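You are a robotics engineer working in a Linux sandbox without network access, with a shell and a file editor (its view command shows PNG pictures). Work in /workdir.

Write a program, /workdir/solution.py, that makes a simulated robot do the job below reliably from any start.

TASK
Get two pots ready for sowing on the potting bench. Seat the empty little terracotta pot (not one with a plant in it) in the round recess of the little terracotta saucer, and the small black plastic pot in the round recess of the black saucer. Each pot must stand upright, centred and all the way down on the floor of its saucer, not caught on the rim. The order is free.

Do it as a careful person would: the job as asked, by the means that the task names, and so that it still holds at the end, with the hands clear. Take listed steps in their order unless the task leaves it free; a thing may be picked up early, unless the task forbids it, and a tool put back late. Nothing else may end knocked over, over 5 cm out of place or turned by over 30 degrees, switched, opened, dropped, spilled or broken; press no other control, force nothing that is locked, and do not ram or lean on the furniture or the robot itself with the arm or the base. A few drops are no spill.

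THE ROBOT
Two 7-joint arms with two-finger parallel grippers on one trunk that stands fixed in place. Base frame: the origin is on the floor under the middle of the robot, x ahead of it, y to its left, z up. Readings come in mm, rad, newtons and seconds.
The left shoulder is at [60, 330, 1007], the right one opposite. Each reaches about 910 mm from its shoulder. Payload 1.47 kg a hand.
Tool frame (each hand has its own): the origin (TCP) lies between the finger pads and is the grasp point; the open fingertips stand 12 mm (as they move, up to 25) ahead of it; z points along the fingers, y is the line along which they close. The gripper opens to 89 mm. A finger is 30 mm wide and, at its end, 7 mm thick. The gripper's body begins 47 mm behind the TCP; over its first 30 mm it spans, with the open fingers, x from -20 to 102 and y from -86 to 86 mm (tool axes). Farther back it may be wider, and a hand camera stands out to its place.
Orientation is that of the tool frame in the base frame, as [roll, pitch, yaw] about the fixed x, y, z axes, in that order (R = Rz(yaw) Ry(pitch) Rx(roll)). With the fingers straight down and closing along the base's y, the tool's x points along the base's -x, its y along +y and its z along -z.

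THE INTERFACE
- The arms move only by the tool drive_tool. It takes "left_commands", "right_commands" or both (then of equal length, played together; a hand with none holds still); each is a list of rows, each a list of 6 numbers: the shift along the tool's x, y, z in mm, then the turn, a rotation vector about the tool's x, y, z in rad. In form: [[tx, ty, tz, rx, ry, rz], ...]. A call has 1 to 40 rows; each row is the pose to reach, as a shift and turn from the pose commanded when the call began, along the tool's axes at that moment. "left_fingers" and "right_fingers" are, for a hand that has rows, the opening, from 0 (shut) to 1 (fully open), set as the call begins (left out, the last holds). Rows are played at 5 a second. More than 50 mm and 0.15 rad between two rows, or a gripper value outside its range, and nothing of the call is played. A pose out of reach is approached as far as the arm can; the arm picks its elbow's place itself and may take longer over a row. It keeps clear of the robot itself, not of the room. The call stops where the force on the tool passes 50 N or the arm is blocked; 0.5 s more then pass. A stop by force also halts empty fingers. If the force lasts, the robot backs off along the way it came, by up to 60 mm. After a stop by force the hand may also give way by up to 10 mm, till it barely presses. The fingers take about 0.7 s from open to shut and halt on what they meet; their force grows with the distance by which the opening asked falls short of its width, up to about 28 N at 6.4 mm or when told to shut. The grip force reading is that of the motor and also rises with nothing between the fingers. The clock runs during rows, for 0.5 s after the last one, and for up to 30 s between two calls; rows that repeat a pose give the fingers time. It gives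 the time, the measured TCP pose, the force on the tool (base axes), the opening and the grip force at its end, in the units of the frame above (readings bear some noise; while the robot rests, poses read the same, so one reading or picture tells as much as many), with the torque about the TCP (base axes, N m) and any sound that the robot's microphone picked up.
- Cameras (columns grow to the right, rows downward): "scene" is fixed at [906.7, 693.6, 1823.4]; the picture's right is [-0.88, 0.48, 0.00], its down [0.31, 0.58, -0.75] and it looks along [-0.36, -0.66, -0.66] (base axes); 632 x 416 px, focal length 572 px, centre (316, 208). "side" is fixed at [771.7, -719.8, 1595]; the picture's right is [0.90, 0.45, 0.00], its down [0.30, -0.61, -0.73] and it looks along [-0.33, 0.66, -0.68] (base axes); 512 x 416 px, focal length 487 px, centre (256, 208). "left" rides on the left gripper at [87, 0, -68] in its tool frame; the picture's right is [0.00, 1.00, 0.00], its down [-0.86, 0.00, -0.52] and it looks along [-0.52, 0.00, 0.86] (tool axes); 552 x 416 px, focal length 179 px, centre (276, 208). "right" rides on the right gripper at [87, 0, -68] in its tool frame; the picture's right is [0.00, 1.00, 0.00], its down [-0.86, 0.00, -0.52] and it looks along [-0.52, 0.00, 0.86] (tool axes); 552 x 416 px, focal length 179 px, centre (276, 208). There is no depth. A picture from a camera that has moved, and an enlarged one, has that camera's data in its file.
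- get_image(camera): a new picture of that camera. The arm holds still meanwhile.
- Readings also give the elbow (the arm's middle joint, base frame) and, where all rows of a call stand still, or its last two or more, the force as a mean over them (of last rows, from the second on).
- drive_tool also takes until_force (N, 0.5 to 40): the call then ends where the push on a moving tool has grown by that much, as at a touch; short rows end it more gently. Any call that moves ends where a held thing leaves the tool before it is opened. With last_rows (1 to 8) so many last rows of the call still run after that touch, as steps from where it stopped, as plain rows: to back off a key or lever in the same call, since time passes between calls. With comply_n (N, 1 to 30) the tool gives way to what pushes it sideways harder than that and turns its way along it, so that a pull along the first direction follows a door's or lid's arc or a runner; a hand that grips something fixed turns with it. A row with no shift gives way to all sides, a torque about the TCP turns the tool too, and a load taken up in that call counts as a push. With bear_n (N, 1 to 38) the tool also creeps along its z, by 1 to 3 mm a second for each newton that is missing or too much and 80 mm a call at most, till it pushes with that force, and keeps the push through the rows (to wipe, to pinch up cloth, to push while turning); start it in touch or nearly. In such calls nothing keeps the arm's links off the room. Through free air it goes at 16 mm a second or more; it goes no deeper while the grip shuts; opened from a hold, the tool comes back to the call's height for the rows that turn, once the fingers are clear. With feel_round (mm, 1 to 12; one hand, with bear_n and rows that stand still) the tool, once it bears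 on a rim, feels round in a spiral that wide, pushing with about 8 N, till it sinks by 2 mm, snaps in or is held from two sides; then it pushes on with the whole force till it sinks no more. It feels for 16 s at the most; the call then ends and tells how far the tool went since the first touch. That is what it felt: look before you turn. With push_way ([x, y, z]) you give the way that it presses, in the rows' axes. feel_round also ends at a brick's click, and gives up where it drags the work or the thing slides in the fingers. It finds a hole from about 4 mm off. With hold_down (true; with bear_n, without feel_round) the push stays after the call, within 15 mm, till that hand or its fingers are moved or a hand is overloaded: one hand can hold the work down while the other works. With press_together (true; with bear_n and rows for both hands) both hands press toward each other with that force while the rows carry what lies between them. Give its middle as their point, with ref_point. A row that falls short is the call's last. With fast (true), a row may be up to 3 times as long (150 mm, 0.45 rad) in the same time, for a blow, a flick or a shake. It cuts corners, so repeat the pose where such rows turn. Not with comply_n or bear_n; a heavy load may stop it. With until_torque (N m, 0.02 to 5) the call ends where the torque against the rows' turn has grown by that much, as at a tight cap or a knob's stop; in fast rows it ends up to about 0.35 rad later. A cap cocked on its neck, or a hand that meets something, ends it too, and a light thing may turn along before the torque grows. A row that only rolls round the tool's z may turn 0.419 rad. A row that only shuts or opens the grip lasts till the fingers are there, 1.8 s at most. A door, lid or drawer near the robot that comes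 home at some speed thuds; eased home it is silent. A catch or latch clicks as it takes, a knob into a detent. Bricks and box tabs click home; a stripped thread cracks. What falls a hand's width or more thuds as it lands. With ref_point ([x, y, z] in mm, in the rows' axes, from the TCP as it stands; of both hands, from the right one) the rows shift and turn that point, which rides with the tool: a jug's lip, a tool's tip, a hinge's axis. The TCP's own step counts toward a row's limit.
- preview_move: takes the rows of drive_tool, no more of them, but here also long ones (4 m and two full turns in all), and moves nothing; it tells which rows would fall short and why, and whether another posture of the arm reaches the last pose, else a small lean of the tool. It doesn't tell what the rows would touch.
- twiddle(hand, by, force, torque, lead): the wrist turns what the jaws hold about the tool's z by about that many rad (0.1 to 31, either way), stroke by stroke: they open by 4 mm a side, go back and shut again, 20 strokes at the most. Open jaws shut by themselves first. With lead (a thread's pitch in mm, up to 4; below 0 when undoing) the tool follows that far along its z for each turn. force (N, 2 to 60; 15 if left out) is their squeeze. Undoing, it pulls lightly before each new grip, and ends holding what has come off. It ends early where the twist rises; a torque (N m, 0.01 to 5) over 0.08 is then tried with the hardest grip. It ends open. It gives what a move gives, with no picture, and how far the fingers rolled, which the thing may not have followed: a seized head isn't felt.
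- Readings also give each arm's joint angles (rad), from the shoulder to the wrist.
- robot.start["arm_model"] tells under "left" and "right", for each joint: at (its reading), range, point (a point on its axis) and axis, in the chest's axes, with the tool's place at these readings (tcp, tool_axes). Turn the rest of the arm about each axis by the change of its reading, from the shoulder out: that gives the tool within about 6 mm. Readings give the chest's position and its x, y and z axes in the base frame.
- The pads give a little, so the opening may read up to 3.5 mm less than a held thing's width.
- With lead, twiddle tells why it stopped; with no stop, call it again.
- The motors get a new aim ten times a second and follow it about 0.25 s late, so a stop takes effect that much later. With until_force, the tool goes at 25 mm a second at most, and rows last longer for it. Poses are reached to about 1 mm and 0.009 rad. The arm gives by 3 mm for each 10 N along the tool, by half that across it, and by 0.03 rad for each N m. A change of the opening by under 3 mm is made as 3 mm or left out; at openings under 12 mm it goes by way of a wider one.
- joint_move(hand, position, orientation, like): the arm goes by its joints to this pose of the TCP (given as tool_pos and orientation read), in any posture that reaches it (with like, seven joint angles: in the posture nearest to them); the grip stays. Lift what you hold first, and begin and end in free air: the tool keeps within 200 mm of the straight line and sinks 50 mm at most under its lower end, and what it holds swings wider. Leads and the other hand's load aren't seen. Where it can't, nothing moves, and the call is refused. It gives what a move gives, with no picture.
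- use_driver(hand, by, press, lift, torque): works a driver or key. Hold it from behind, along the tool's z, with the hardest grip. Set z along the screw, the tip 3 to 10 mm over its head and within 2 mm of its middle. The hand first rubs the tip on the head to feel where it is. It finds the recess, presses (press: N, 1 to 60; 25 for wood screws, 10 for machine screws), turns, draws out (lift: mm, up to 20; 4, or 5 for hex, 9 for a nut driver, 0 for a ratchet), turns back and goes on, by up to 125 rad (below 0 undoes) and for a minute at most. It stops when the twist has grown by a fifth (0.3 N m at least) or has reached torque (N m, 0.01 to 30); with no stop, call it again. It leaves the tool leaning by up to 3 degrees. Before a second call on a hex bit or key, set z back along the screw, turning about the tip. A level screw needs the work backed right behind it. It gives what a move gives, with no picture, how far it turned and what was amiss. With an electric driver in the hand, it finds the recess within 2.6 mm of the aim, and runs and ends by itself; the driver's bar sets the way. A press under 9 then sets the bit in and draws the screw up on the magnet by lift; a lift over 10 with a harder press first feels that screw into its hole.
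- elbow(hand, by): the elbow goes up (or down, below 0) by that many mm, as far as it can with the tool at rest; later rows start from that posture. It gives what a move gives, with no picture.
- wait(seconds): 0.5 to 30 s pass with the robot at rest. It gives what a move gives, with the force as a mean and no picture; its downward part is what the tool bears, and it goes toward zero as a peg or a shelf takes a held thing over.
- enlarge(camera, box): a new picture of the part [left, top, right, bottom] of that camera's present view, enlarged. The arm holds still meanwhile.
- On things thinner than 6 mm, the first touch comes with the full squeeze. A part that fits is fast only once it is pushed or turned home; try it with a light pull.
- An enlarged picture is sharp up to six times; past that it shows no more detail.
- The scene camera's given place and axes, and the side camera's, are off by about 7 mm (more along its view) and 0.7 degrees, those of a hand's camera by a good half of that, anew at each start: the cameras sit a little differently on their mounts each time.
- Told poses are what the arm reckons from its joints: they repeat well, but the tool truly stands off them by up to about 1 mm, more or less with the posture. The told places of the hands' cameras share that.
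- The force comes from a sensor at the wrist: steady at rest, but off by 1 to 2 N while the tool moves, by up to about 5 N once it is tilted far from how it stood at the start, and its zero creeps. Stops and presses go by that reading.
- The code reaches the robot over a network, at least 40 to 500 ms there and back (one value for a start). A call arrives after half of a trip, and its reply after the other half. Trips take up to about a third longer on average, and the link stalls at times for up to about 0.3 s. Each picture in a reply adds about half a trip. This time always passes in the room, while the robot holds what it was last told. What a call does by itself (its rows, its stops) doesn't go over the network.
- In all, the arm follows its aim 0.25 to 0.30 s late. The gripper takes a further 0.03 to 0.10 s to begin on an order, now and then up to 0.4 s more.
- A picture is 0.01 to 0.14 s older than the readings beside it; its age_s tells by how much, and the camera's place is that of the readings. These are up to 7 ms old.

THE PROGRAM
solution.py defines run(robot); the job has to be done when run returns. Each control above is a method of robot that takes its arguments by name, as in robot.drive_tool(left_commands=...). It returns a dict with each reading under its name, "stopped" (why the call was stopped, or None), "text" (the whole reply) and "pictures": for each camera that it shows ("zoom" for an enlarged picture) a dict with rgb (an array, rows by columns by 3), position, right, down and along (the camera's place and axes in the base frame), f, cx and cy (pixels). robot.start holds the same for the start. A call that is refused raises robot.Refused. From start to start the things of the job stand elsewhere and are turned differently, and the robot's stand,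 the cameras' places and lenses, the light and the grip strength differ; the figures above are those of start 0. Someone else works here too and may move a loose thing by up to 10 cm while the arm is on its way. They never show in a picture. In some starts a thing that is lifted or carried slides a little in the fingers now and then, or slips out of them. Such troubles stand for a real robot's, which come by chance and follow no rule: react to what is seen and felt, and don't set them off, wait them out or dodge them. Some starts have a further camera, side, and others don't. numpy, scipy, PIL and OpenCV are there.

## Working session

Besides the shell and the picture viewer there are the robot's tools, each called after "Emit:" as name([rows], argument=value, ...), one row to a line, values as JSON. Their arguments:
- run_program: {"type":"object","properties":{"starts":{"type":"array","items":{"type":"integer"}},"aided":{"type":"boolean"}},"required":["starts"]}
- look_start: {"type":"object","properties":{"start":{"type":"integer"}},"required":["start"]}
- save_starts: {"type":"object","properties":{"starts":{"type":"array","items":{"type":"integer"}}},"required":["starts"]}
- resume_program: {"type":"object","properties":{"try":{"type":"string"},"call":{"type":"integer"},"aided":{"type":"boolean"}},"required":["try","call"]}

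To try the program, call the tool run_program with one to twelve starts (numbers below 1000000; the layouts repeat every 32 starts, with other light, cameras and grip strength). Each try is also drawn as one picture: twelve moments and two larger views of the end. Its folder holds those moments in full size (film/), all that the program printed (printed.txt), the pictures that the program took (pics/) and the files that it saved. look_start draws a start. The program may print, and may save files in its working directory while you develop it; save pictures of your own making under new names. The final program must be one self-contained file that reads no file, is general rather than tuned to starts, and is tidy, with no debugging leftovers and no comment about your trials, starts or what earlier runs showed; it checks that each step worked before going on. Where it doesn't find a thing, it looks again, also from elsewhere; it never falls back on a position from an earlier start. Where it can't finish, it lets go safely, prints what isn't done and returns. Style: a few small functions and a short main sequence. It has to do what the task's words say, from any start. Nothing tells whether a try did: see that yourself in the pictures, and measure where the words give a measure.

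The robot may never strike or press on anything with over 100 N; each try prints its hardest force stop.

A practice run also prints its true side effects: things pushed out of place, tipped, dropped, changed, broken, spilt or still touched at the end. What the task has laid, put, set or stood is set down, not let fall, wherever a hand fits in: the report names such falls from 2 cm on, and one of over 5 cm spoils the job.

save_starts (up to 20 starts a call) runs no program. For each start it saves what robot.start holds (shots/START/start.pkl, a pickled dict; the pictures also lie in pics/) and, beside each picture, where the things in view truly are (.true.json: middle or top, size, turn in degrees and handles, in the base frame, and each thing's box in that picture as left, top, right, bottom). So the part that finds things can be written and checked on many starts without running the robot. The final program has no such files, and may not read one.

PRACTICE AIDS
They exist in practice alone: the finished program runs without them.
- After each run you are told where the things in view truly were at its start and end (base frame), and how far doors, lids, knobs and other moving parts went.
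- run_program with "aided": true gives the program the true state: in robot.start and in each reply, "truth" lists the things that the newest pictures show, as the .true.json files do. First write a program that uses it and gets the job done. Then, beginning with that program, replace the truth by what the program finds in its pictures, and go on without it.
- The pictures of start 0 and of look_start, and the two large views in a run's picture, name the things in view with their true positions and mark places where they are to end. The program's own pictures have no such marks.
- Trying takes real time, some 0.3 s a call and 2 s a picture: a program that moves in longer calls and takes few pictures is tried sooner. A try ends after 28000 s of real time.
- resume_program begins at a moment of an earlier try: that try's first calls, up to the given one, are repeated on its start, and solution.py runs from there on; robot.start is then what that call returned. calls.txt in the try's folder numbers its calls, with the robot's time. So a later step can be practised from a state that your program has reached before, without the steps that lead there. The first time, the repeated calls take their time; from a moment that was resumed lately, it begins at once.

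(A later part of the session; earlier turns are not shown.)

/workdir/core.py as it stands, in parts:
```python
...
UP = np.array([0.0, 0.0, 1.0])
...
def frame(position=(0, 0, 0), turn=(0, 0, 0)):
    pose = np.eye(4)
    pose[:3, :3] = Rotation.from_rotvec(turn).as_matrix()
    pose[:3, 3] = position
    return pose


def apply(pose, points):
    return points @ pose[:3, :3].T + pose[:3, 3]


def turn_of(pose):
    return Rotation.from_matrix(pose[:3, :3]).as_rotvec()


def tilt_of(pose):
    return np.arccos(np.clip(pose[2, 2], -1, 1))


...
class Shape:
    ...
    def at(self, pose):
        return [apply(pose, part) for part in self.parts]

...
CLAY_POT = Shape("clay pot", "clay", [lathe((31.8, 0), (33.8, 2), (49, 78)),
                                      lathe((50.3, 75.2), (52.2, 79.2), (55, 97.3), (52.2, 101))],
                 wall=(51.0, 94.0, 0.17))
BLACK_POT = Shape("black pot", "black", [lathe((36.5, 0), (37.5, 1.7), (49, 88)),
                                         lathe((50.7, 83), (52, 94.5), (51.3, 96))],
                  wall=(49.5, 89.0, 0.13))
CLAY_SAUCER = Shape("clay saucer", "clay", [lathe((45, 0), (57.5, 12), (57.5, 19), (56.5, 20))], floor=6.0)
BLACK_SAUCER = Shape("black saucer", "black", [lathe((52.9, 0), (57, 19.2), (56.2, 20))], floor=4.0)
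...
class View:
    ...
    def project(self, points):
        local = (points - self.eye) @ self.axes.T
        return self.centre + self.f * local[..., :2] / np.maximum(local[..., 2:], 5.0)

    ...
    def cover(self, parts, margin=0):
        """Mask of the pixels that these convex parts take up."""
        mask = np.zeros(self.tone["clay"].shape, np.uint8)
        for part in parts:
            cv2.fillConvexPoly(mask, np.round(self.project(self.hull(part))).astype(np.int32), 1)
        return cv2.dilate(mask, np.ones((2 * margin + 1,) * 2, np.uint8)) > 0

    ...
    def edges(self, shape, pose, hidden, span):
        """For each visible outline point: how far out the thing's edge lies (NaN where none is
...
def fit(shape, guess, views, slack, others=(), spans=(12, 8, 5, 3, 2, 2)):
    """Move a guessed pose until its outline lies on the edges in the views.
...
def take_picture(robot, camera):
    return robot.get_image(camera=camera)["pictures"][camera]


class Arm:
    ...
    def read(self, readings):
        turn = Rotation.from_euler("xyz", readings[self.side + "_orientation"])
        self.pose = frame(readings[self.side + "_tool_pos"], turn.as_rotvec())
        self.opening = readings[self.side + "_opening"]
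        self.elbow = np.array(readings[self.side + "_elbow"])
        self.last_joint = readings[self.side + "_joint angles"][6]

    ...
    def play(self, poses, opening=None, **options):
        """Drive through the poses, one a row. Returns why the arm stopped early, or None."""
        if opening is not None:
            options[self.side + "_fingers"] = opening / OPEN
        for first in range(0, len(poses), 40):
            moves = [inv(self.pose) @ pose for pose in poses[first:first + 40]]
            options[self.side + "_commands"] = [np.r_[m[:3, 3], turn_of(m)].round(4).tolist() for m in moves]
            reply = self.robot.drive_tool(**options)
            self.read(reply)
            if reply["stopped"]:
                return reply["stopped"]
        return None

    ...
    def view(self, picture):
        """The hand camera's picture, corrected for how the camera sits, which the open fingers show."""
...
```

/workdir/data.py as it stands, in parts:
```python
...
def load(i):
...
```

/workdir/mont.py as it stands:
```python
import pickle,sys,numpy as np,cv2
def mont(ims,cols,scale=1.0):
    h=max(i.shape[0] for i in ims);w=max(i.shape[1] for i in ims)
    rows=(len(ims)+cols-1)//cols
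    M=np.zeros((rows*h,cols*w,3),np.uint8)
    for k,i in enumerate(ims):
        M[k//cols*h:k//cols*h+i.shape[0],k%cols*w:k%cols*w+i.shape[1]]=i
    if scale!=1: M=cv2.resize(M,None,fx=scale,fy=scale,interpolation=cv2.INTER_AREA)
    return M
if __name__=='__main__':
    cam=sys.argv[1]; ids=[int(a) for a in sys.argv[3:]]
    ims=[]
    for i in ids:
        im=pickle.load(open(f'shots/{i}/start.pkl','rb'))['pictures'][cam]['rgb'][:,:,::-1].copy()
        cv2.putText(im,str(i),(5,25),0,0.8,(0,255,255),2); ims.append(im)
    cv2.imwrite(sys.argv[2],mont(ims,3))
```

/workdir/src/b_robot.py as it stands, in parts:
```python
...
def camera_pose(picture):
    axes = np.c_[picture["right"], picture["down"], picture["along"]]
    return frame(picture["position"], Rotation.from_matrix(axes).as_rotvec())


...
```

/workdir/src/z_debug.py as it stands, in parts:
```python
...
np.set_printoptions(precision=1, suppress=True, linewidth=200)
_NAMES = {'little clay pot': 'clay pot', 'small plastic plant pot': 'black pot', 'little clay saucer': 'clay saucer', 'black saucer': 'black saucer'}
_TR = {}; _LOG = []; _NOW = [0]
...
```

```bash
cd /workdir; head -62 runs/005_start0/printed.txt | cut -c1-210
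```

```text
[0] survey clay pot[526  90] black pot[ 748 -246] clay saucer[ 550 -390] black saucer[652 -90] [2.51, 2.0, 2.28, 1.81]
[0] plan_grip clay pot right cost 0.8 posture [500.5  -1.6] pitch 0 cam [ 6.6 -1.3 -6.9]
[6] survey clay pot[526  90] black pot[ 748 -246] clay saucer[ 550 -390] black saucer[652 -90] [1.82, 1.6, 1.35, 1.72]
[6] measure clay pot [528.6  92.7 879.1] tilt 0.1 ERR [ 0.5 -0.3 -0.4] truetilt 0 [0.63, 0.9, 0.77]
[6] is_seated clay pot False off [-21.4 482.7  -6.9]
   #7 20.2 right n4 [484.2, 48.7, 1042.3] F[0.1, 0.0, 0.4] op44.0  
Looking again: the clay pot is not between the fingers
   #10 26.3 right n4 [492.4, 56.5, 972.6] F[0.1, -0.1, 0.4] op44.0  
[15] survey clay pot[610  66] black pot[ 748 -252] clay saucer[ 550 -390] black saucer[652 -90] [1.69, 1.75, 1.61, 1.44]
[15] plan_grip clay pot right cost 0.9 posture [547.5  -1.5] pitch 0 cam [ 6.6 -1.3 -6.9]
[19] survey clay pot[610  66] black pot[ 748 -246] clay saucer[ 550 -390] black saucer[652 -90] [1.52, 1.62, 1.35, 1.44]
[19] measure clay pot [612.8  66.3 878.8] tilt 0.1 ERR [ 0.7 -0.7 -0.7] truetilt 0 [0.44, 0.83, 0.81]
[19] is_seated clay pot False off [ 62.8 456.3  -7.2]
   #20 37.7 right n4 [557.9, 36.9, 1041.9] F[-0.2, -0.1, 0.4] op44.4  
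   #24 45.8 right n4 [568.0, 41.7, 973.0] F[-0.6, -0.3, 0.8] op12.0  
   #25 48.0 right n7 [567.7, 41.4, 1006.3] F[0.3, -0.2, -2.7] op12.0  
[26] measure_held clay pot [610.4  64.1 908.5] tilt 0.9 ERR [-0.1 -1.3 -4. ] truetilt 1 rim in tool [ 0.1 48.7  5. ] 0.82
   #27 54.2 right n24 [516.7, -355.5, 1009.7] F[0.0, 0.1, -3.0] op12.0  
[28] measure_held clay pot [ 550.3 -386.5  914.6] tilt 2.0 ERR [-0.3 -0.2 -0.9] truetilt 2 rim in tool [ 0.5 50.5  2.4] 1.0
[28] measure clay saucer [ 550.1 -387.   880.3] tilt 0.0 ERR [-0.9 -0.   0.3] truetilt 0 [0.35, 1.0]
[28] measure_held clay pot [ 550.1 -386.3  914.7] tilt 2.2 ERR [-0.4 -0.2 -0.8] truetilt 2 rim in tool [ 0.5 50.7  2.3] 1.0
   #29 56.3 right n4 [515.5, -352.1, 1006.9] F[0.0, -0.2, -2.9] op12.0  
[30] measure_held clay pot [ 550.  -385.6  913.5] tilt 0.7 ERR [-1.2  0.9 -1. ] truetilt 0 rim in tool [ 0.5 50.5  2.3] 1.0
[30] measure clay saucer [ 550.  -387.3  880.3] tilt 0.0 ERR [-1.  -0.3  0.3] truetilt 0 [0.45, 0.99]
[30] measure_held clay pot [ 550.  -385.6  913.5] tilt 0.7 ERR [-1.2  0.8 -1. ] truetilt 0 rim in tool [ 0.5 50.6  2.3] 1.0
   #31 58.9 right n6 [515.5, -352.2, 986.8] F[0.0, 0.0, -2.9] op12.0  
[32] measure_held clay pot [ 550.1 -388.2  894. ] tilt 0.6 ERR [-0.8  0.3 -1.5] truetilt 1 rim in tool [ 0.5 50.8  2.4] 1.0
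   #33 61.0 right n4 [515.8, -352.6, 984.3] F[0.2, 0.0, -2.8] op12.0  
   #34 63.4 right n13 [515.9, -352.6, 978.5] F[0.2, -0.4, -2.5] op12.0 stopped in row 8 (right hand): the force on the tool changed by as much as was asked; the commanded pose now lies on the row's line, as far
   #35 65.4 right n4 [516.0, -352.6, 978.5] F[0.1, -0.3, 0.0] op44.4  
[36] plan_grip clay pot right cost 0.6 posture [450.9  -0.3] pitch 0 cam [ 6.6 -1.3 -6.9]
[40] survey clay pot[ 550 -390] black pot[ 742 -246] clay saucer[ 550 -390] black saucer[652 -90] [0.64, 1.37, 1.27, 1.36]
[40] measure clay pot [ 549.8 -393.5  880.3] tilt 0.0 ERR [-1.2 -6.5 -5.2] truetilt 0 [0.37, 1.0, 0.91]
[40] measure clay saucer None [0.38, 0.58]
[40] is_seated clay pot False off [-0.2 -3.5 -5.7]
   #41 74.2 right n4 [537.1, -331.4, 1043.4] F[0.0, 0.0, 0.0] op44.0  
   #45 82.3 right n4 [538.4, -338.7, 979.2] F[0.1, -0.4, 0.5] op12.0  
   #46 84.3 right n6 [538.8, -337.8, 1006.9] F[-0.2, -0.2, -3.3] op12.0  
[47] measure_held clay pot [ 547.1 -380.   909.8] tilt 3.9 ERR [-2.   1.3 -1.8] truetilt 2 rim in tool [ 0.2 50.2  4.1] 0.86
   #48 86.4 right n4 [537.9, -343.0, 1007.3] F[0.0, 0.1, -3.0] op12.0  
[49] measure_held clay pot [ 554.1 -389.8  914.6] tilt 2.5 ERR [-0.1  1.7 -0.9] truetilt 2 rim in tool [ 0.  50.7  3. ] 0.96
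[49] measure clay saucer [ 550.1 -387.   879.9] tilt 0.0 ERR [-0.9 -0.  -0.1] truetilt 0 [0.34, 1.0]
[49] measure_held clay pot [ 554.  -389.6  914.7] tilt 2.5 ERR [-0.1  1.7 -0.9] truetilt 2 rim in tool [ 0.  50.8  3. ] 0.95
   #50 88.5 right n4 [537.7, -339.1, 1005.6] F[0.2, -0.2, -3.2] op12.0  
[51] measure_held clay pot [ 549.4 -387.4  913.1] tilt 0.4 ERR [-0.5  0.9 -0.4] truetilt 2 rim in tool [ 0.  50.7  3.1] 0.94
[51] measure clay saucer [ 549.9 -387.   880.2] tilt 0.0 ERR [-1.1  0.   0.2] truetilt 0 [0.34, 1.0]
[51] measure_held clay pot [ 549.6 -387.4  913.1] tilt 0.5 ERR [-0.4  1.  -0.4] truetilt 2 rim in tool [ 0.1 50.5  3. ] 0.91
   #52 91.1 right n6 [537.9, -339.4, 987.6] F[-0.2, -0.2, -3.0] op12.0  
[53] measure_held clay pot [ 549.9 -386.9  894.8] tilt 0.4 ERR [-0.   0.8 -0.7] truetilt 2 rim in tool [-0.1 50.9  3. ] 0.98
   #54 93.2 right n4 [537.6, -338.8, 983.5] F[0.0, -0.3, -3.3] op12.0  
   #55 95.5 right n13 [537.4, -338.8, 978.7] F[0.0, 0.1, -2.7] op12.0 stopped in row 7 (right hand): the force on the tool changed by as much as was asked; the commanded pose now lies on the row's line, as far 
   #56 97.5 right n4 [538.4, -339.2, 978.7] F[0.3, -0.3, -0.3] op44.4  
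[57] plan_grip clay pot right cost 2.0 posture [390.8  -1.4] pitch 0 cam [ 6.6 -1.3 -6.9]
[61] survey clay pot[ 556 -396] black pot[ 742 -246] clay saucer[ 550 -390] black saucer[652 -90] [0.68, 1.37, 1.28, 1.35]
[61] measure clay pot [ 548.7 -389.4  885.8] tilt 0.0 ERR [-0.3 -2.4  0.3] truetilt 0 [0.43, 0.99, 0.99]
[61] measure clay saucer [ 550.3 -388.1  879.4] tilt 0.0 ERR [-0.7 -1.1 -0.6] truetilt 0 [0.39, 0.95]
[61] measure clay pot [ 548.7 -389.4  885.8] tilt 0.0 ERR [-0.3 -2.4  0.3] truetilt 0 [0.43, 0.99, 0.99]
[61] measure clay saucer [ 550.3 -388.1  879.4] tilt 0.0 ERR [-0.7 -1.1 -0.6] truetilt 0 [0.42, 0.95]
[61] is_seated clay pot True off [-1.6 -1.3  0.4]
[61] plan_grip black pot right cost 1.0 posture [566.3  -1.4] pitch 0 cam [ 6.6 -1.3 -6.8]
[65] survey clay pot[ 544 -384] black pot[ 748 -246] clay saucer[ 550 -390] black saucer[652 -90] [0.43, 1.35, 0.78, 0.77]
[65] measure black pot [ 746.7 -242.8  879.4] tilt 0.0 ERR [-0.3 -0.8 -0.6] truetilt 0 [0.14, 0.61, 0.61]
```

View /workdir/runs/005_start0/film.png

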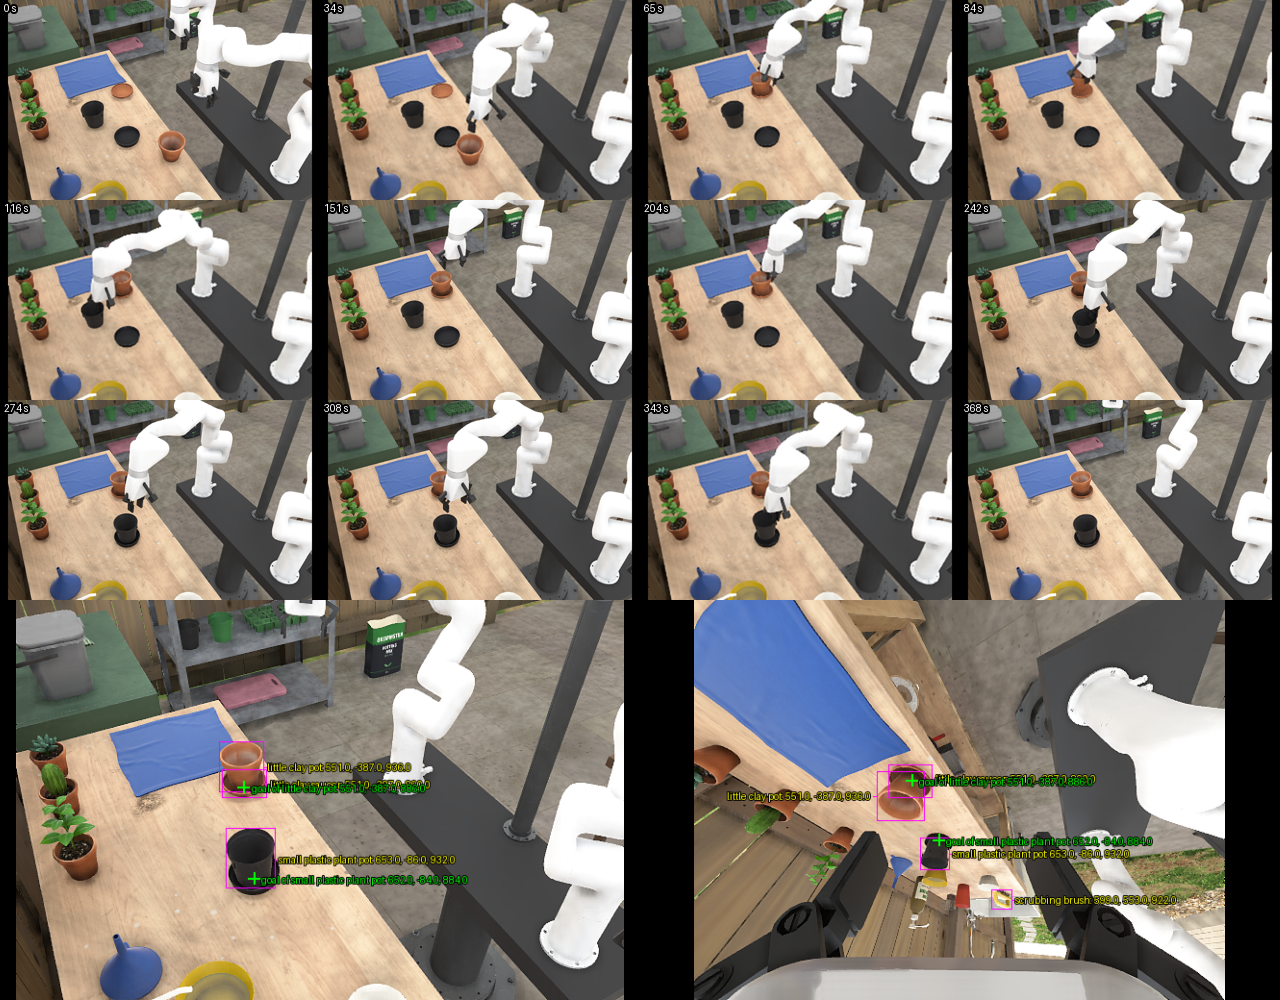

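```bash
cd /workdir; sed -n 63,112p runs/005_start0/printed.txt | cut -c1-150; cat > show.py <<'E'
import sys,pickle,cv2,numpy as np
from mont import mont
L=pickle.load(open(sys.argv[1]+'/log.pkl','rb')); ims=[]
for a in sys.argv[2:]:
    n,k,r=L[int(a)]; im=list(r['pictures'].values())[0]['rgb'][:,:,::-1].copy(); cv2.putText(im,a,(5,25),0,.8,(0,255,255),2); ims.append(im)
cv2.imwrite('v/a.png',mont(ims,3))
E
python3 show.py runs/005_start0 26 28 40 65 238 243
```

```text
[65] is_seated black pot False off [  94.7 -152.8   -4.6]
   #66 112.4 right n4 [689.4, -245.4, 1037.5] F[-0.1, -0.2, 0.2] op44.4  
Looking again: the black pot is not between the fingers
   #69 118.5 right n4 [696.7, -245.3, 969.2] F[-0.1, -0.3, 0.1] op44.4  
[74] survey clay pot[ 562 -366] black pot[ 748 -246] clay saucer[ 556 -384] black saucer[646 -90] [0.66, 1.48, 1.11, 0.81]
[74] plan_grip clay pot right cost 1.5 posture [391.2  -1.4] pitch 0 cam [ 6.6 -1.3 -6.8]
[78] survey clay pot[ 556 -396] black pot[ 742 -246] clay saucer[ 550 -390] black saucer[652 -90] [0.67, 1.37, 1.3, 1.35]
[78] measure clay pot [ 549.2 -389.   885.6] tilt 0.0 ERR [ 0.1 -2.   0.1] truetilt 0 [0.38, 1.0, 1.0]
[78] measure clay saucer [ 550.9 -387.9  879.9] tilt 0.0 ERR [-0.1 -0.9 -0.1] truetilt 0 [0.44, 1.0]
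[78] measure clay pot [ 549.1 -388.9  885.6] tilt 0.0 ERR [ 0.1 -1.9  0.1] truetilt 0 [0.38, 1.0, 1.0]
[78] measure clay saucer [ 550.9 -387.9  879.9] tilt 0.0 ERR [-0.1 -0.9 -0.1] truetilt 0 [0.43, 1.0]
[78] is_seated clay pot True off [-1.8 -1.1 -0.2]
[78] plan_grip black pot right cost 1.0 posture [566.3  -1.4] pitch 0 cam [ 6.6 -1.3 -6.8]
[82] survey clay pot[ 544 -384] black pot[ 748 -246] clay saucer[ 550 -390] black saucer[646 -90] [0.44, 1.5, 0.79, 0.77]
[82] measure black pot [ 746.9 -242.9  879.2] tilt 0.0 ERR [-0.1 -0.9 -0.8] truetilt 0 [0.29, 0.75, 0.68]
[82] is_seated black pot False off [ 100.9 -152.9   -4.8]
   #83 135.8 right n4 [688.7, -245.8, 1037.8] F[0.0, 0.0, 0.2] op43.6  
Looking again: the black pot is not between the fingers
   #86 141.9 right n4 [697.7, -245.7, 968.7] F[0.1, -0.2, 0.1] op43.6  
[91] survey clay pot[ 544 -378] black pot[ 748 -246] clay saucer[ 550 -384] black saucer[652 -90] [0.59, 1.53, 1.23, 0.79]
[91] plan_grip clay pot right cost 1.7 posture [375.3  -1.7] pitch 0 cam [ 6.6 -1.3 -6.8]
[95] survey clay pot[ 556 -396] black pot[ 742 -246] clay saucer[ 550 -390] black saucer[652 -90] [0.65, 1.51, 1.27, 1.35]
[95] measure clay pot [ 548.1 -388.1  886.5] tilt 0.0 ERR [-0.9 -1.1  1. ] truetilt 0 [0.34, 0.97, 0.8]
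[95] measure clay saucer [ 550.9 -388.1  879.3] tilt 0.0 ERR [-0.1 -1.1 -0.7] truetilt 0 [0.39, 1.0]
[95] measure clay pot [ 548.2 -388.2  886.4] tilt 0.0 ERR [-0.8 -1.2  0.9] truetilt 0 [0.36, 0.96, 0.82]
[95] measure clay saucer [ 550.9 -388.1  879.3] tilt 0.0 ERR [-0.1 -1.1 -0.7] truetilt 0 [0.4, 1.0]
[95] is_seated clay pot False off [-2.7 -0.1  1.2]
   #100 162.6 right n4 [499.7, -378.8, 978.8] F[-0.1, 0.0, 0.7] op12.0  
   #101 164.7 right n6 [499.3, -378.5, 1007.2] F[0.3, -0.4, -2.8] op12.0  
[102] measure_held clay pot [ 541.9 -392.9  909.9] tilt 4.2 ERR [-1.5 -3.2 -2.7] truetilt 2 rim in tool [-0.  49.4  4. ] 0.85
   #103 166.8 right n4 [504.3, -378.9, 1008.4] F[0.2, -0.2, -3.1] op12.0  
[104] measure_held clay pot [ 551.2 -388.6  913.6] tilt 0.6 ERR [-1.3 -3.5 -2.9] truetilt 3 rim in tool [-0.2 50.2  4. ] 0.85
[104] measure clay saucer [ 550.5 -387.4  880.6] tilt 0.0 ERR [-0.5 -0.4  0.6] truetilt 0 [0.4, 1.0]
[104] measure_held clay pot [ 551.1 -388.6  913.6] tilt 0.6 ERR [-1.3 -3.5 -2.9] truetilt 3 rim in tool [-0.2 50.2  4. ] 0.85
   #105 169.3 right n6 [502.1, -378.3, 988.7] F[0.1, -0.3, -2.6] op12.0  
[106] measure_held clay pot [ 550.4 -387.8  893.9] tilt 0.3 ERR [-1.8 -2.6 -2.6] truetilt 4 rim in tool [-0.2 50.   4.1] 0.88
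   #107 171.4 right n4 [502.5, -378.3, 986.3] F[0.4, -0.2, -2.6] op12.0  
   #108 173.8 right n13 [502.1, -378.1, 980.3] F[0.1, -0.5, -1.7] op12.0 stopped in row 8 (right hand): the force on the tool changed by as much as wa
   #109 175.9 right n4 [502.7, -378.0, 979.7] F[0.1, -0.2, 0.0] op44.4  
[110] plan_grip clay pot right cost 1.8 posture [393.9  -1.1] pitch 0 cam [ 6.6 -1.3 -6.8]
[114] survey clay pot[ 556 -390] black pot[ 742 -246] clay saucer[ 550 -384] black saucer[652 -90] [0.77, 1.36, 1.05, 1.35]
[114] measure clay pot [ 551.5 -383.2  885.4] tilt 0.0 ERR [-0.5 -2.2 -0.1] truetilt 0 [0.45, 0.97, 1.0]
[114] measure clay saucer [ 550.4 -387.9  879.9] tilt 0.0 ERR [-0.6 -0.9 -0.1] truetilt 0 [0.25, 1.0]
[114] measure clay pot [ 551.5 -383.2  885.4] tilt 0.0 ERR [-0.5 -2.2 -0.1] truetilt 0 [0.47, 0.97, 0.99]
[114] measure clay saucer [ 550.4 -387.9  879.9] tilt 0.0 ERR [-0.6 -0.9 -0.1] truetilt 0 [0.26, 1.0]
[114] is_seated clay pot False off [ 1.1  4.7 -0.5]
   #115 184.2 right n4 [495.2, -358.5, 1048.5] F[0.2, -0.3, 0.1] op43.6  
   #119 192.3 right n4 [504.4, -362.6, 979.8] F[0.3, -0.2, 0.4] op12.0  
   #120 194.3 right n6 [504.0, -363.1, 1007.3] F[0.0, -0.3, -3.1] op12.0  
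[121] measure_held clay pot [ 546.8 -378.7  911.6] tilt 2.0 ERR [-0.7  0.5 -0.9] truetilt 2 rim in tool [ 0.7 50.3  3.1] 1.0
```

View /workdir/v/a.png

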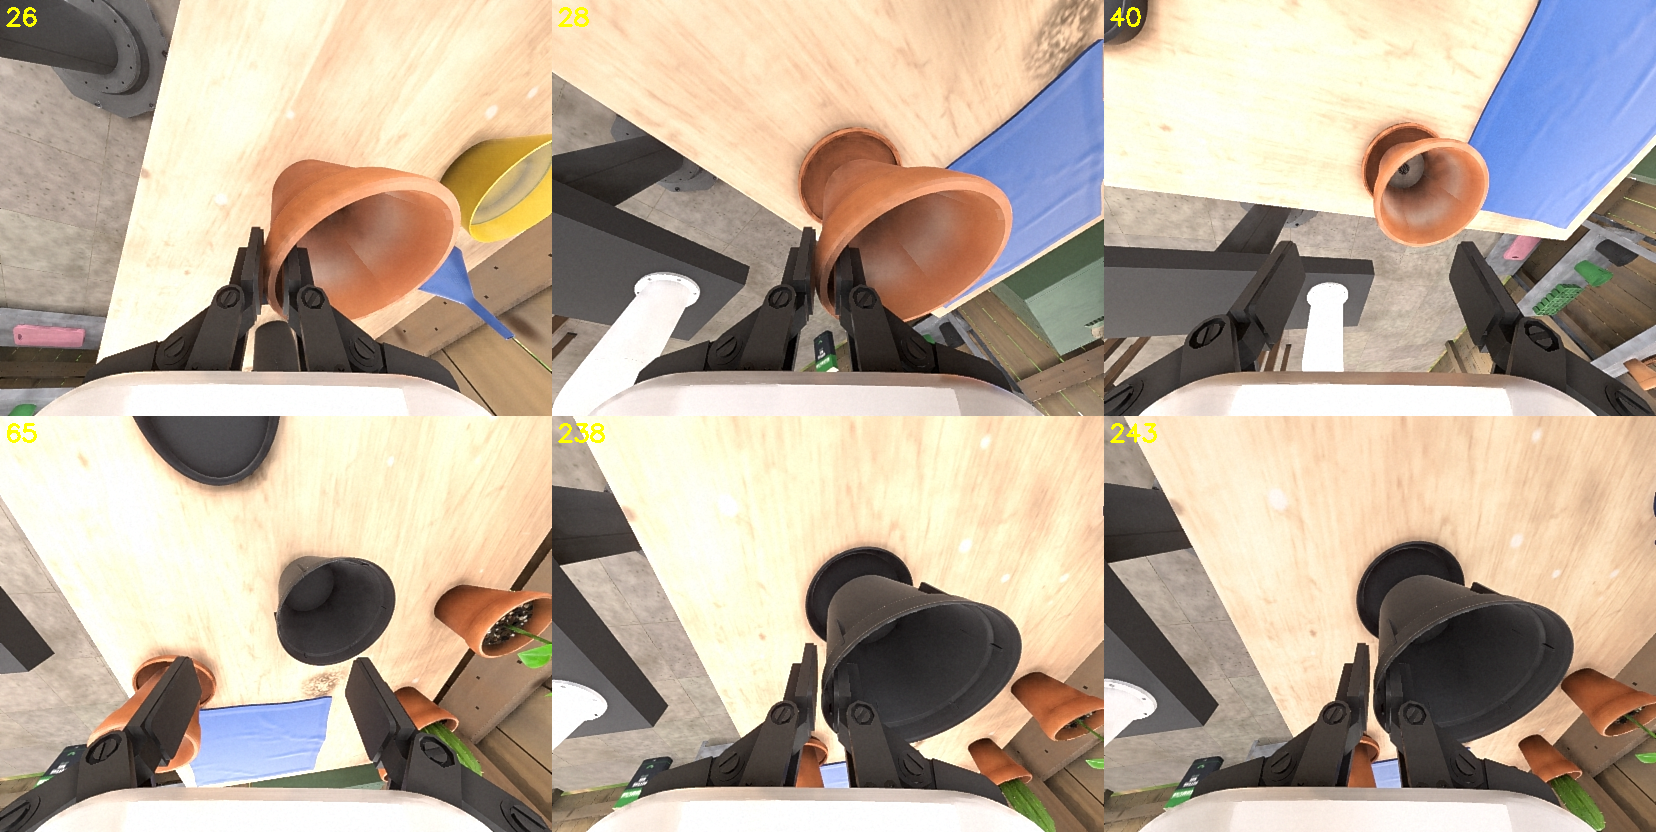

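```bash
cd /workdir; cat > ds.py <<'E'
"""dataset of hand pictures with truth from logged runs"""
import sys,pickle,glob,importlib
import core; from core import *
from mont import mont
np.set_printoptions(precision=1,suppress=True,linewidth=200)
NAMES={'little clay pot':CLAY_POT,'small plastic plant pot':BLACK_POT}
class R: pass
def cases(run):
    L=pickle.load(open(run+'/log.pkl','rb')); r=R(); r.start=L[0][2]
    arms={s:Arm(r,s) for s in('left','right')}; TR={}
    def note(rep):
        fresh=set()
        for t in rep.get('truth') or []:
            if 'top' in t and t['name'] in('clay saucer','black saucer'):
                s=CLAY_SAUCER if t['name'][0]=='c' else BLACK_SAUCER; TR[s]=(np.array(t['top'][:2]+[890.]),0); fresh.add(s)
            elif t['name'] in NAMES: TR[NAMES[t['name']]]=(np.array(t['centre']),t.get('tilt',0)); fresh.add(NAMES[t['name']])
        return fresh
    note(r.start)
    for s,a in arms.items(): a.view(r.start['pictures'][s])
    for i,(n,k,rep) in enumerate(L[1:],1):
        fresh=note(rep)
        if n=='drive_tool':
            for s,a in arms.items():
                if s+'_commands' in k: a.read(rep)
        if n=='get_image' and k['camera'] in arms:
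            a=arms[k['camera']]; pic=rep['pictures'][a.side]; v=a.view(pic); v.rgb=pic['rgb']; v.pic=pic
            yield i,a,v,dict(TR),fresh
def tpose(shape,TR): return frame(TR[shape][0]-UP*shape.height/2)
def overlay(v,shape,pose,others,z=3,size=420,span=2):
    hid=v.hand|v.cover(others,3); off,way,P,grain=v.edges(shape,pose,hid,span)
    q=v.project(P); a=v.project(apply(pose,shape.parts[-1])); b=np.r_[a,v.project(apply(pose,shape.parts[0]))]
    c=(b.min(0)+b.max(0))/2; z=size/((b.max(0)-b.min(0)).max()+24)
    M=np.array([[z,0,size/2-z*c[0]],[0,z,size/2-z*c[1]]]); im=cv2.warpAffine(v.rgb[:,:,::-1].copy(),M,(size,size),flags=cv2.INTER_CUBIC)
    e=v.project(P+np.nan_to_num(off)[:,None]*way)
    for p,pe,o,g in zip(q,e,off,grain):
        f=lambda x:tuple(np.round((M@np.r_[x,1])*8).astype(int))
        if np.isnan(o): cv2.circle(im,f(p),8,(0,0,255),-1,16,3)
        else: cv2.circle(im,f(pe),8,(0,255,0) if abs(o)<2*np.hypot(.4,.6*g) else (255,0,0),-1,16,3)
    return im
E
cat > t1.py <<'E'
from ds import *
want={26:CLAY_POT,28:CLAY_POT,40:CLAY_POT,104:CLAY_POT,65:BLACK_POT,68:BLACK_POT,238:BLACK_POT,243:BLACK_SAUCER};ims=[]
for i,a,v,TR,fr in cases('runs/005_start0'):
    if i in want:
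        s=want[i]; oth=[p for o in TR if o is not s and (o.wall or o.colour==s.colour) for p in o.at(tpose(o,TR))]
        p,q=fit(s,tpose(s,TR),[v],(6,6,.1 if s.wall else .003),oth)
        print(i,s.name,apply(p,UP*s.height/2)-TR[s][0],np.degrees(tilt_of(p)).round(1),TR[s][1],round(q,2),v.wood)
        ims.append(overlay(v,s,p,oth,span=4))
cv2.imwrite('v/a.png',mont(ims,4))
E
python3 t1.py
```

```text
26 clay pot [-0.1 -1.3 -3.9] 0.9 1 0.83 [264.6 255.2 223.2]
28 clay pot [-0.3 -0.1 -0.9] 2.1 2 1.0 [264.6 236.7 200.2]
40 clay pot [ 1.9 -1.5 -1.1] 3.5 0 0.92 [264.6 263.  229.9]
65 black pot [-1.   0.1  0.2] 1.5 0 0.61 [264.6 260.1 224.1]
68 black pot [-0.9 -0.1 -0.5] 0.2 0 0.43 [264.6 258.5 225.9]
104 clay pot [-1.3 -3.5 -2.9] 0.6 3 0.87 [264.4 249.3 214.5]
238 black pot [-0.4  0.3 -1.1] 0.2 1 0.76 [264.6 259.5 221.4]
243 black saucer [ 0.3 -1.2 -2.3] 0.0 0 0.99 [264.1 239.5 205.9]
```

View /workdir/v/a.png

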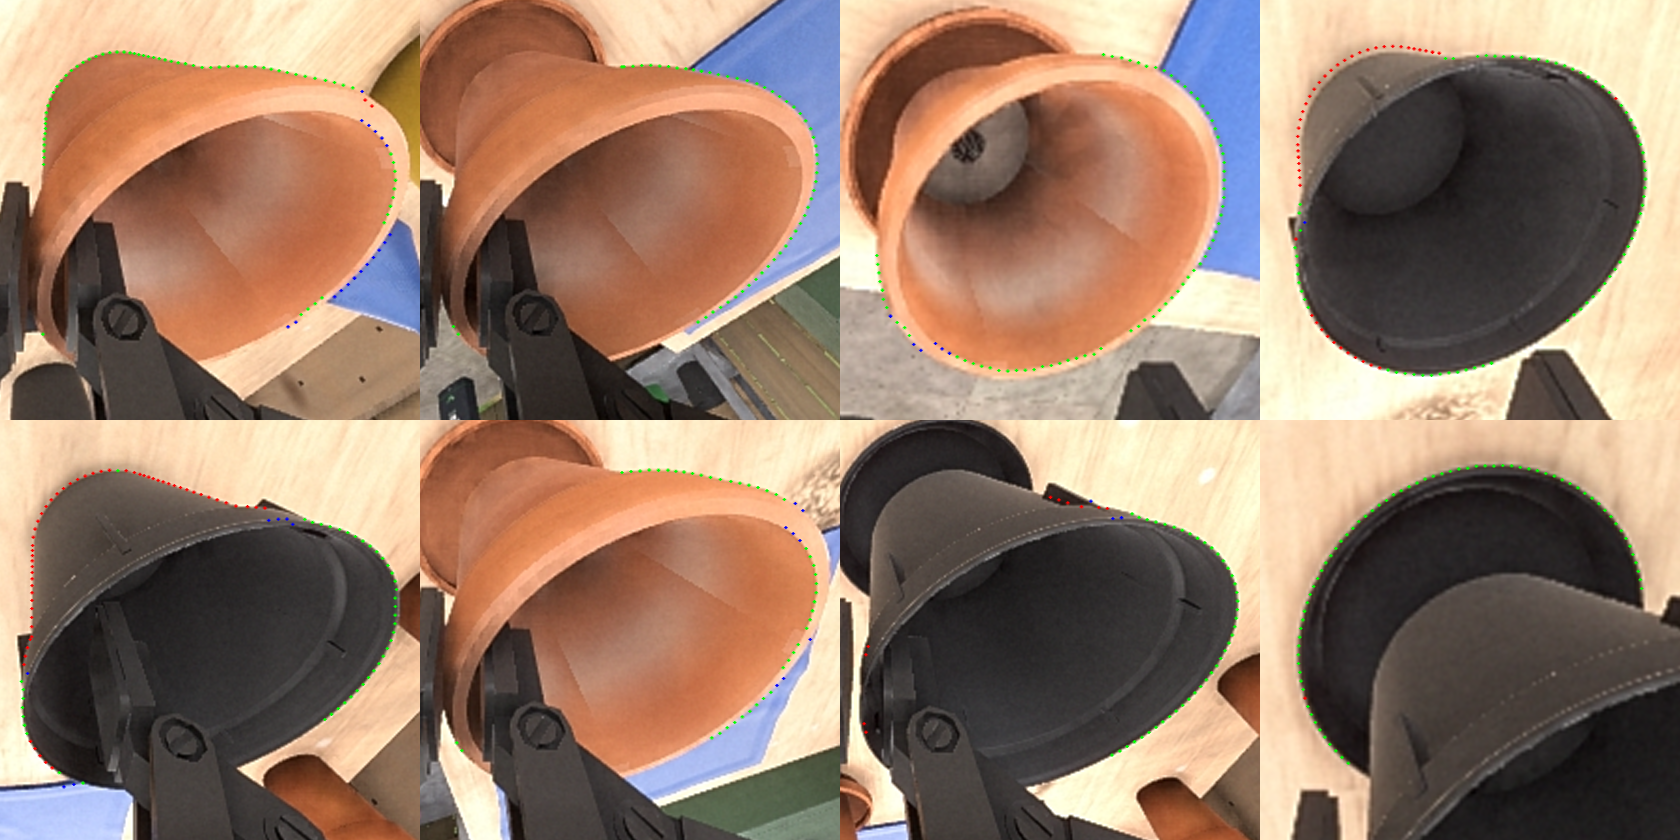

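```bash
cd /workdir; cat > t_track.py <<'E'
from ds import *
np.set_printoptions(precision=2,suppress=True,linewidth=200)
L=pickle.load(open(sys.argv[1]+'/log.pkl','rb')); r=R(); r.start=L[0][2]; a=Arm(r,'right'); C=a.pose.copy()
for i,(n,k,rep) in enumerate(L[1:int(sys.argv[2])],1):
    if n=='drive_tool' and 'right_commands' in k:
        row=k['right_commands'][-1]; prev=C; C=C@frame(row[:3],row[3:]); a.read(rep)
        if rep['stopped']: C=a.pose.copy(); print(i,'stop'); continue
        print(i,len(k['right_commands']),'move',(C[:3,3]-prev[:3,3]).round(0),'err',a.pose[:3,3]-C[:3,3],np.degrees(turn_of(a.pose@inv(C))))
    if n=='get_image' and k['camera']=='right':
        p=camera_pose(rep['pictures']['right'])@inv(a.mount); print(i,'      pic',p[:3,3]-C[:3,3],np.degrees(turn_of(p@inv(C))))
E
python3 t_track.py runs/005_start0 36
```

```text
3 14 move [ 166.  278. -157.] err [ 0.64 -0.26  0.21] [-0.1  -0.07 -0.18]
6       pic [-0.14 -0.82  0.3 ] [-0.18 -0.03 -0.09]
7 4 move [ 3.  3. -1.] err [-0.06 -0.31  0.57] [ 0.13 -0.27  0.07]
8 11 move [  8.   8. -69.] err [ 0.1  -0.2  -0.12] [ 0.04 -0.19  0.16]
9       pic [-0.44 -0.72 -0.01] [-0.03 -0.25  0.24]
10 4 move [0. 0. 0.] err [ 0.1  -0.2   0.18] [ 0.04 -0.19  0.16]
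11 8 move [-8. -8. 69.] err [-0.09  0.12  0.24] [ 0.04 -0.19  0.16]
15       pic [-0.55 -0.17 -0.08] [-0.   -0.24  0.23]
16 6 move [ 72. -14.   1.] err [ 0.73 -0.36  0.24] [-0.02  0.24  0.15]
19       pic [-0.09 -0.73 -0.02] [-0.02  0.28  0.17]
20 4 move [ 2.  2. -1.] err [0.26 0.18 0.12] [0.27 0.06 0.23]
21 11 move [ 10.   4. -69.] err [0.38 0.07 0.16] [ 0.12  0.19 -0.22]
22       pic [-0.32 -0.23  0.61] [ 0.09  0.23 -0.1 ]
23 4 move [-0.  0. -0.] err [-0.06 -0.1   0.32] [ 0.08 -0.05 -0.17]
24 4 move [0. 0. 0.] err [0.24 0.1  0.72] [ 0.14 -0.15 -0.17]
25 7 move [ 0.  0. 34.] err [-0.15 -0.29  0.3 ] [-0.06  0.2  -0.12]
26       pic [-0.8  -0.78 -0.05] [-0.11  0.26 -0.06]
27 24 move [ -51. -396.    4.] err [-0.02 -0.9   0.07] [-0.12  0.09 -0.07]
28       pic [-1.3  -0.04 -0.48] [-0.09  0.14  0.05]
29 4 move [-1.  3. -3.] err [-0.24 -0.21  0.34] [0.34 0.1  0.05]
30       pic [-1.67  0.16  0.06] [0.32 0.18 0.07]
31 6 move [  0.  -1. -20.] err [-0.56  0.32 -0.2 ] [-0.12 -0.05  0.06]
32       pic [-1.53  0.48 -0.5 ] [-0.03  0.01  0.1 ]
33 4 move [-0. -0. -2.] err [ 0.03 -0.04 -0.25] [-0.09  0.01  0.06]
34 stop
35 4 move [0. 0. 0.] err [0.1 0.  0. ] [ 0.  0. -0.]
```

```bash
cd /workdir; cat > t_mount.py <<'E'
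from ds import *
np.set_printoptions(precision=2,suppress=True,linewidth=200)
L=pickle.load(open(sys.argv[1]+'/log.pkl','rb')); r=R(); r.start=L[0][2]; a=Arm(r,'right'); print(a.mount[:3,3],np.degrees(turn_of(a.mount)))
M=[]
for i,(n,k,rep) in enumerate(L[1:],1):
    if n=='drive_tool': a.read(rep)
    if n=='get_image' and k['camera']=='right':
        m=inv(a.pose)@camera_pose(rep['pictures']['right']); M.append(np.r_[i,m[:3,3],np.degrees(turn_of(inv(a.mount)@m))])
M=np.array(M);print(M[:10],M.mean(0),M.std(0))
E
python3 t_mount.py runs/005_start0
```

```text
[ 87.2    0.52 -68.4 ] [-24.42 -24.38  87.68]
[[  6.    87.37  -0.44 -68.63  -0.01  -0.02  -0.13]
 [  9.    87.32  -0.32 -68.51  -0.08   0.04  -0.08]
 [ 15.    87.39  -0.18 -68.08  -0.06   0.05  -0.06]
 [ 19.    87.27  -0.38 -68.31   0.02  -0.02  -0.03]
 [ 22.    87.26  -0.28 -68.99   0.01   0.02  -0.13]
 [ 26.    87.1   -0.34 -68.19  -0.01  -0.03  -0.1 ]
 [ 28.    86.88  -1.17 -68.13   0.01   0.01  -0.13]
 [ 30.    86.52  -0.78 -68.29  -0.06  -0.02  -0.05]
 [ 32.    86.59  -0.26 -68.31   0.03  -0.06  -0.09]
 [ 40.    86.11  -0.82 -68.48   0.05   0.03  -0.17]] [131.89  86.96  -0.55 -68.29  -0.01  -0.03  -0.08] [71.01  0.37  0.2   0.25  0.04  0.04  0.04]
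```

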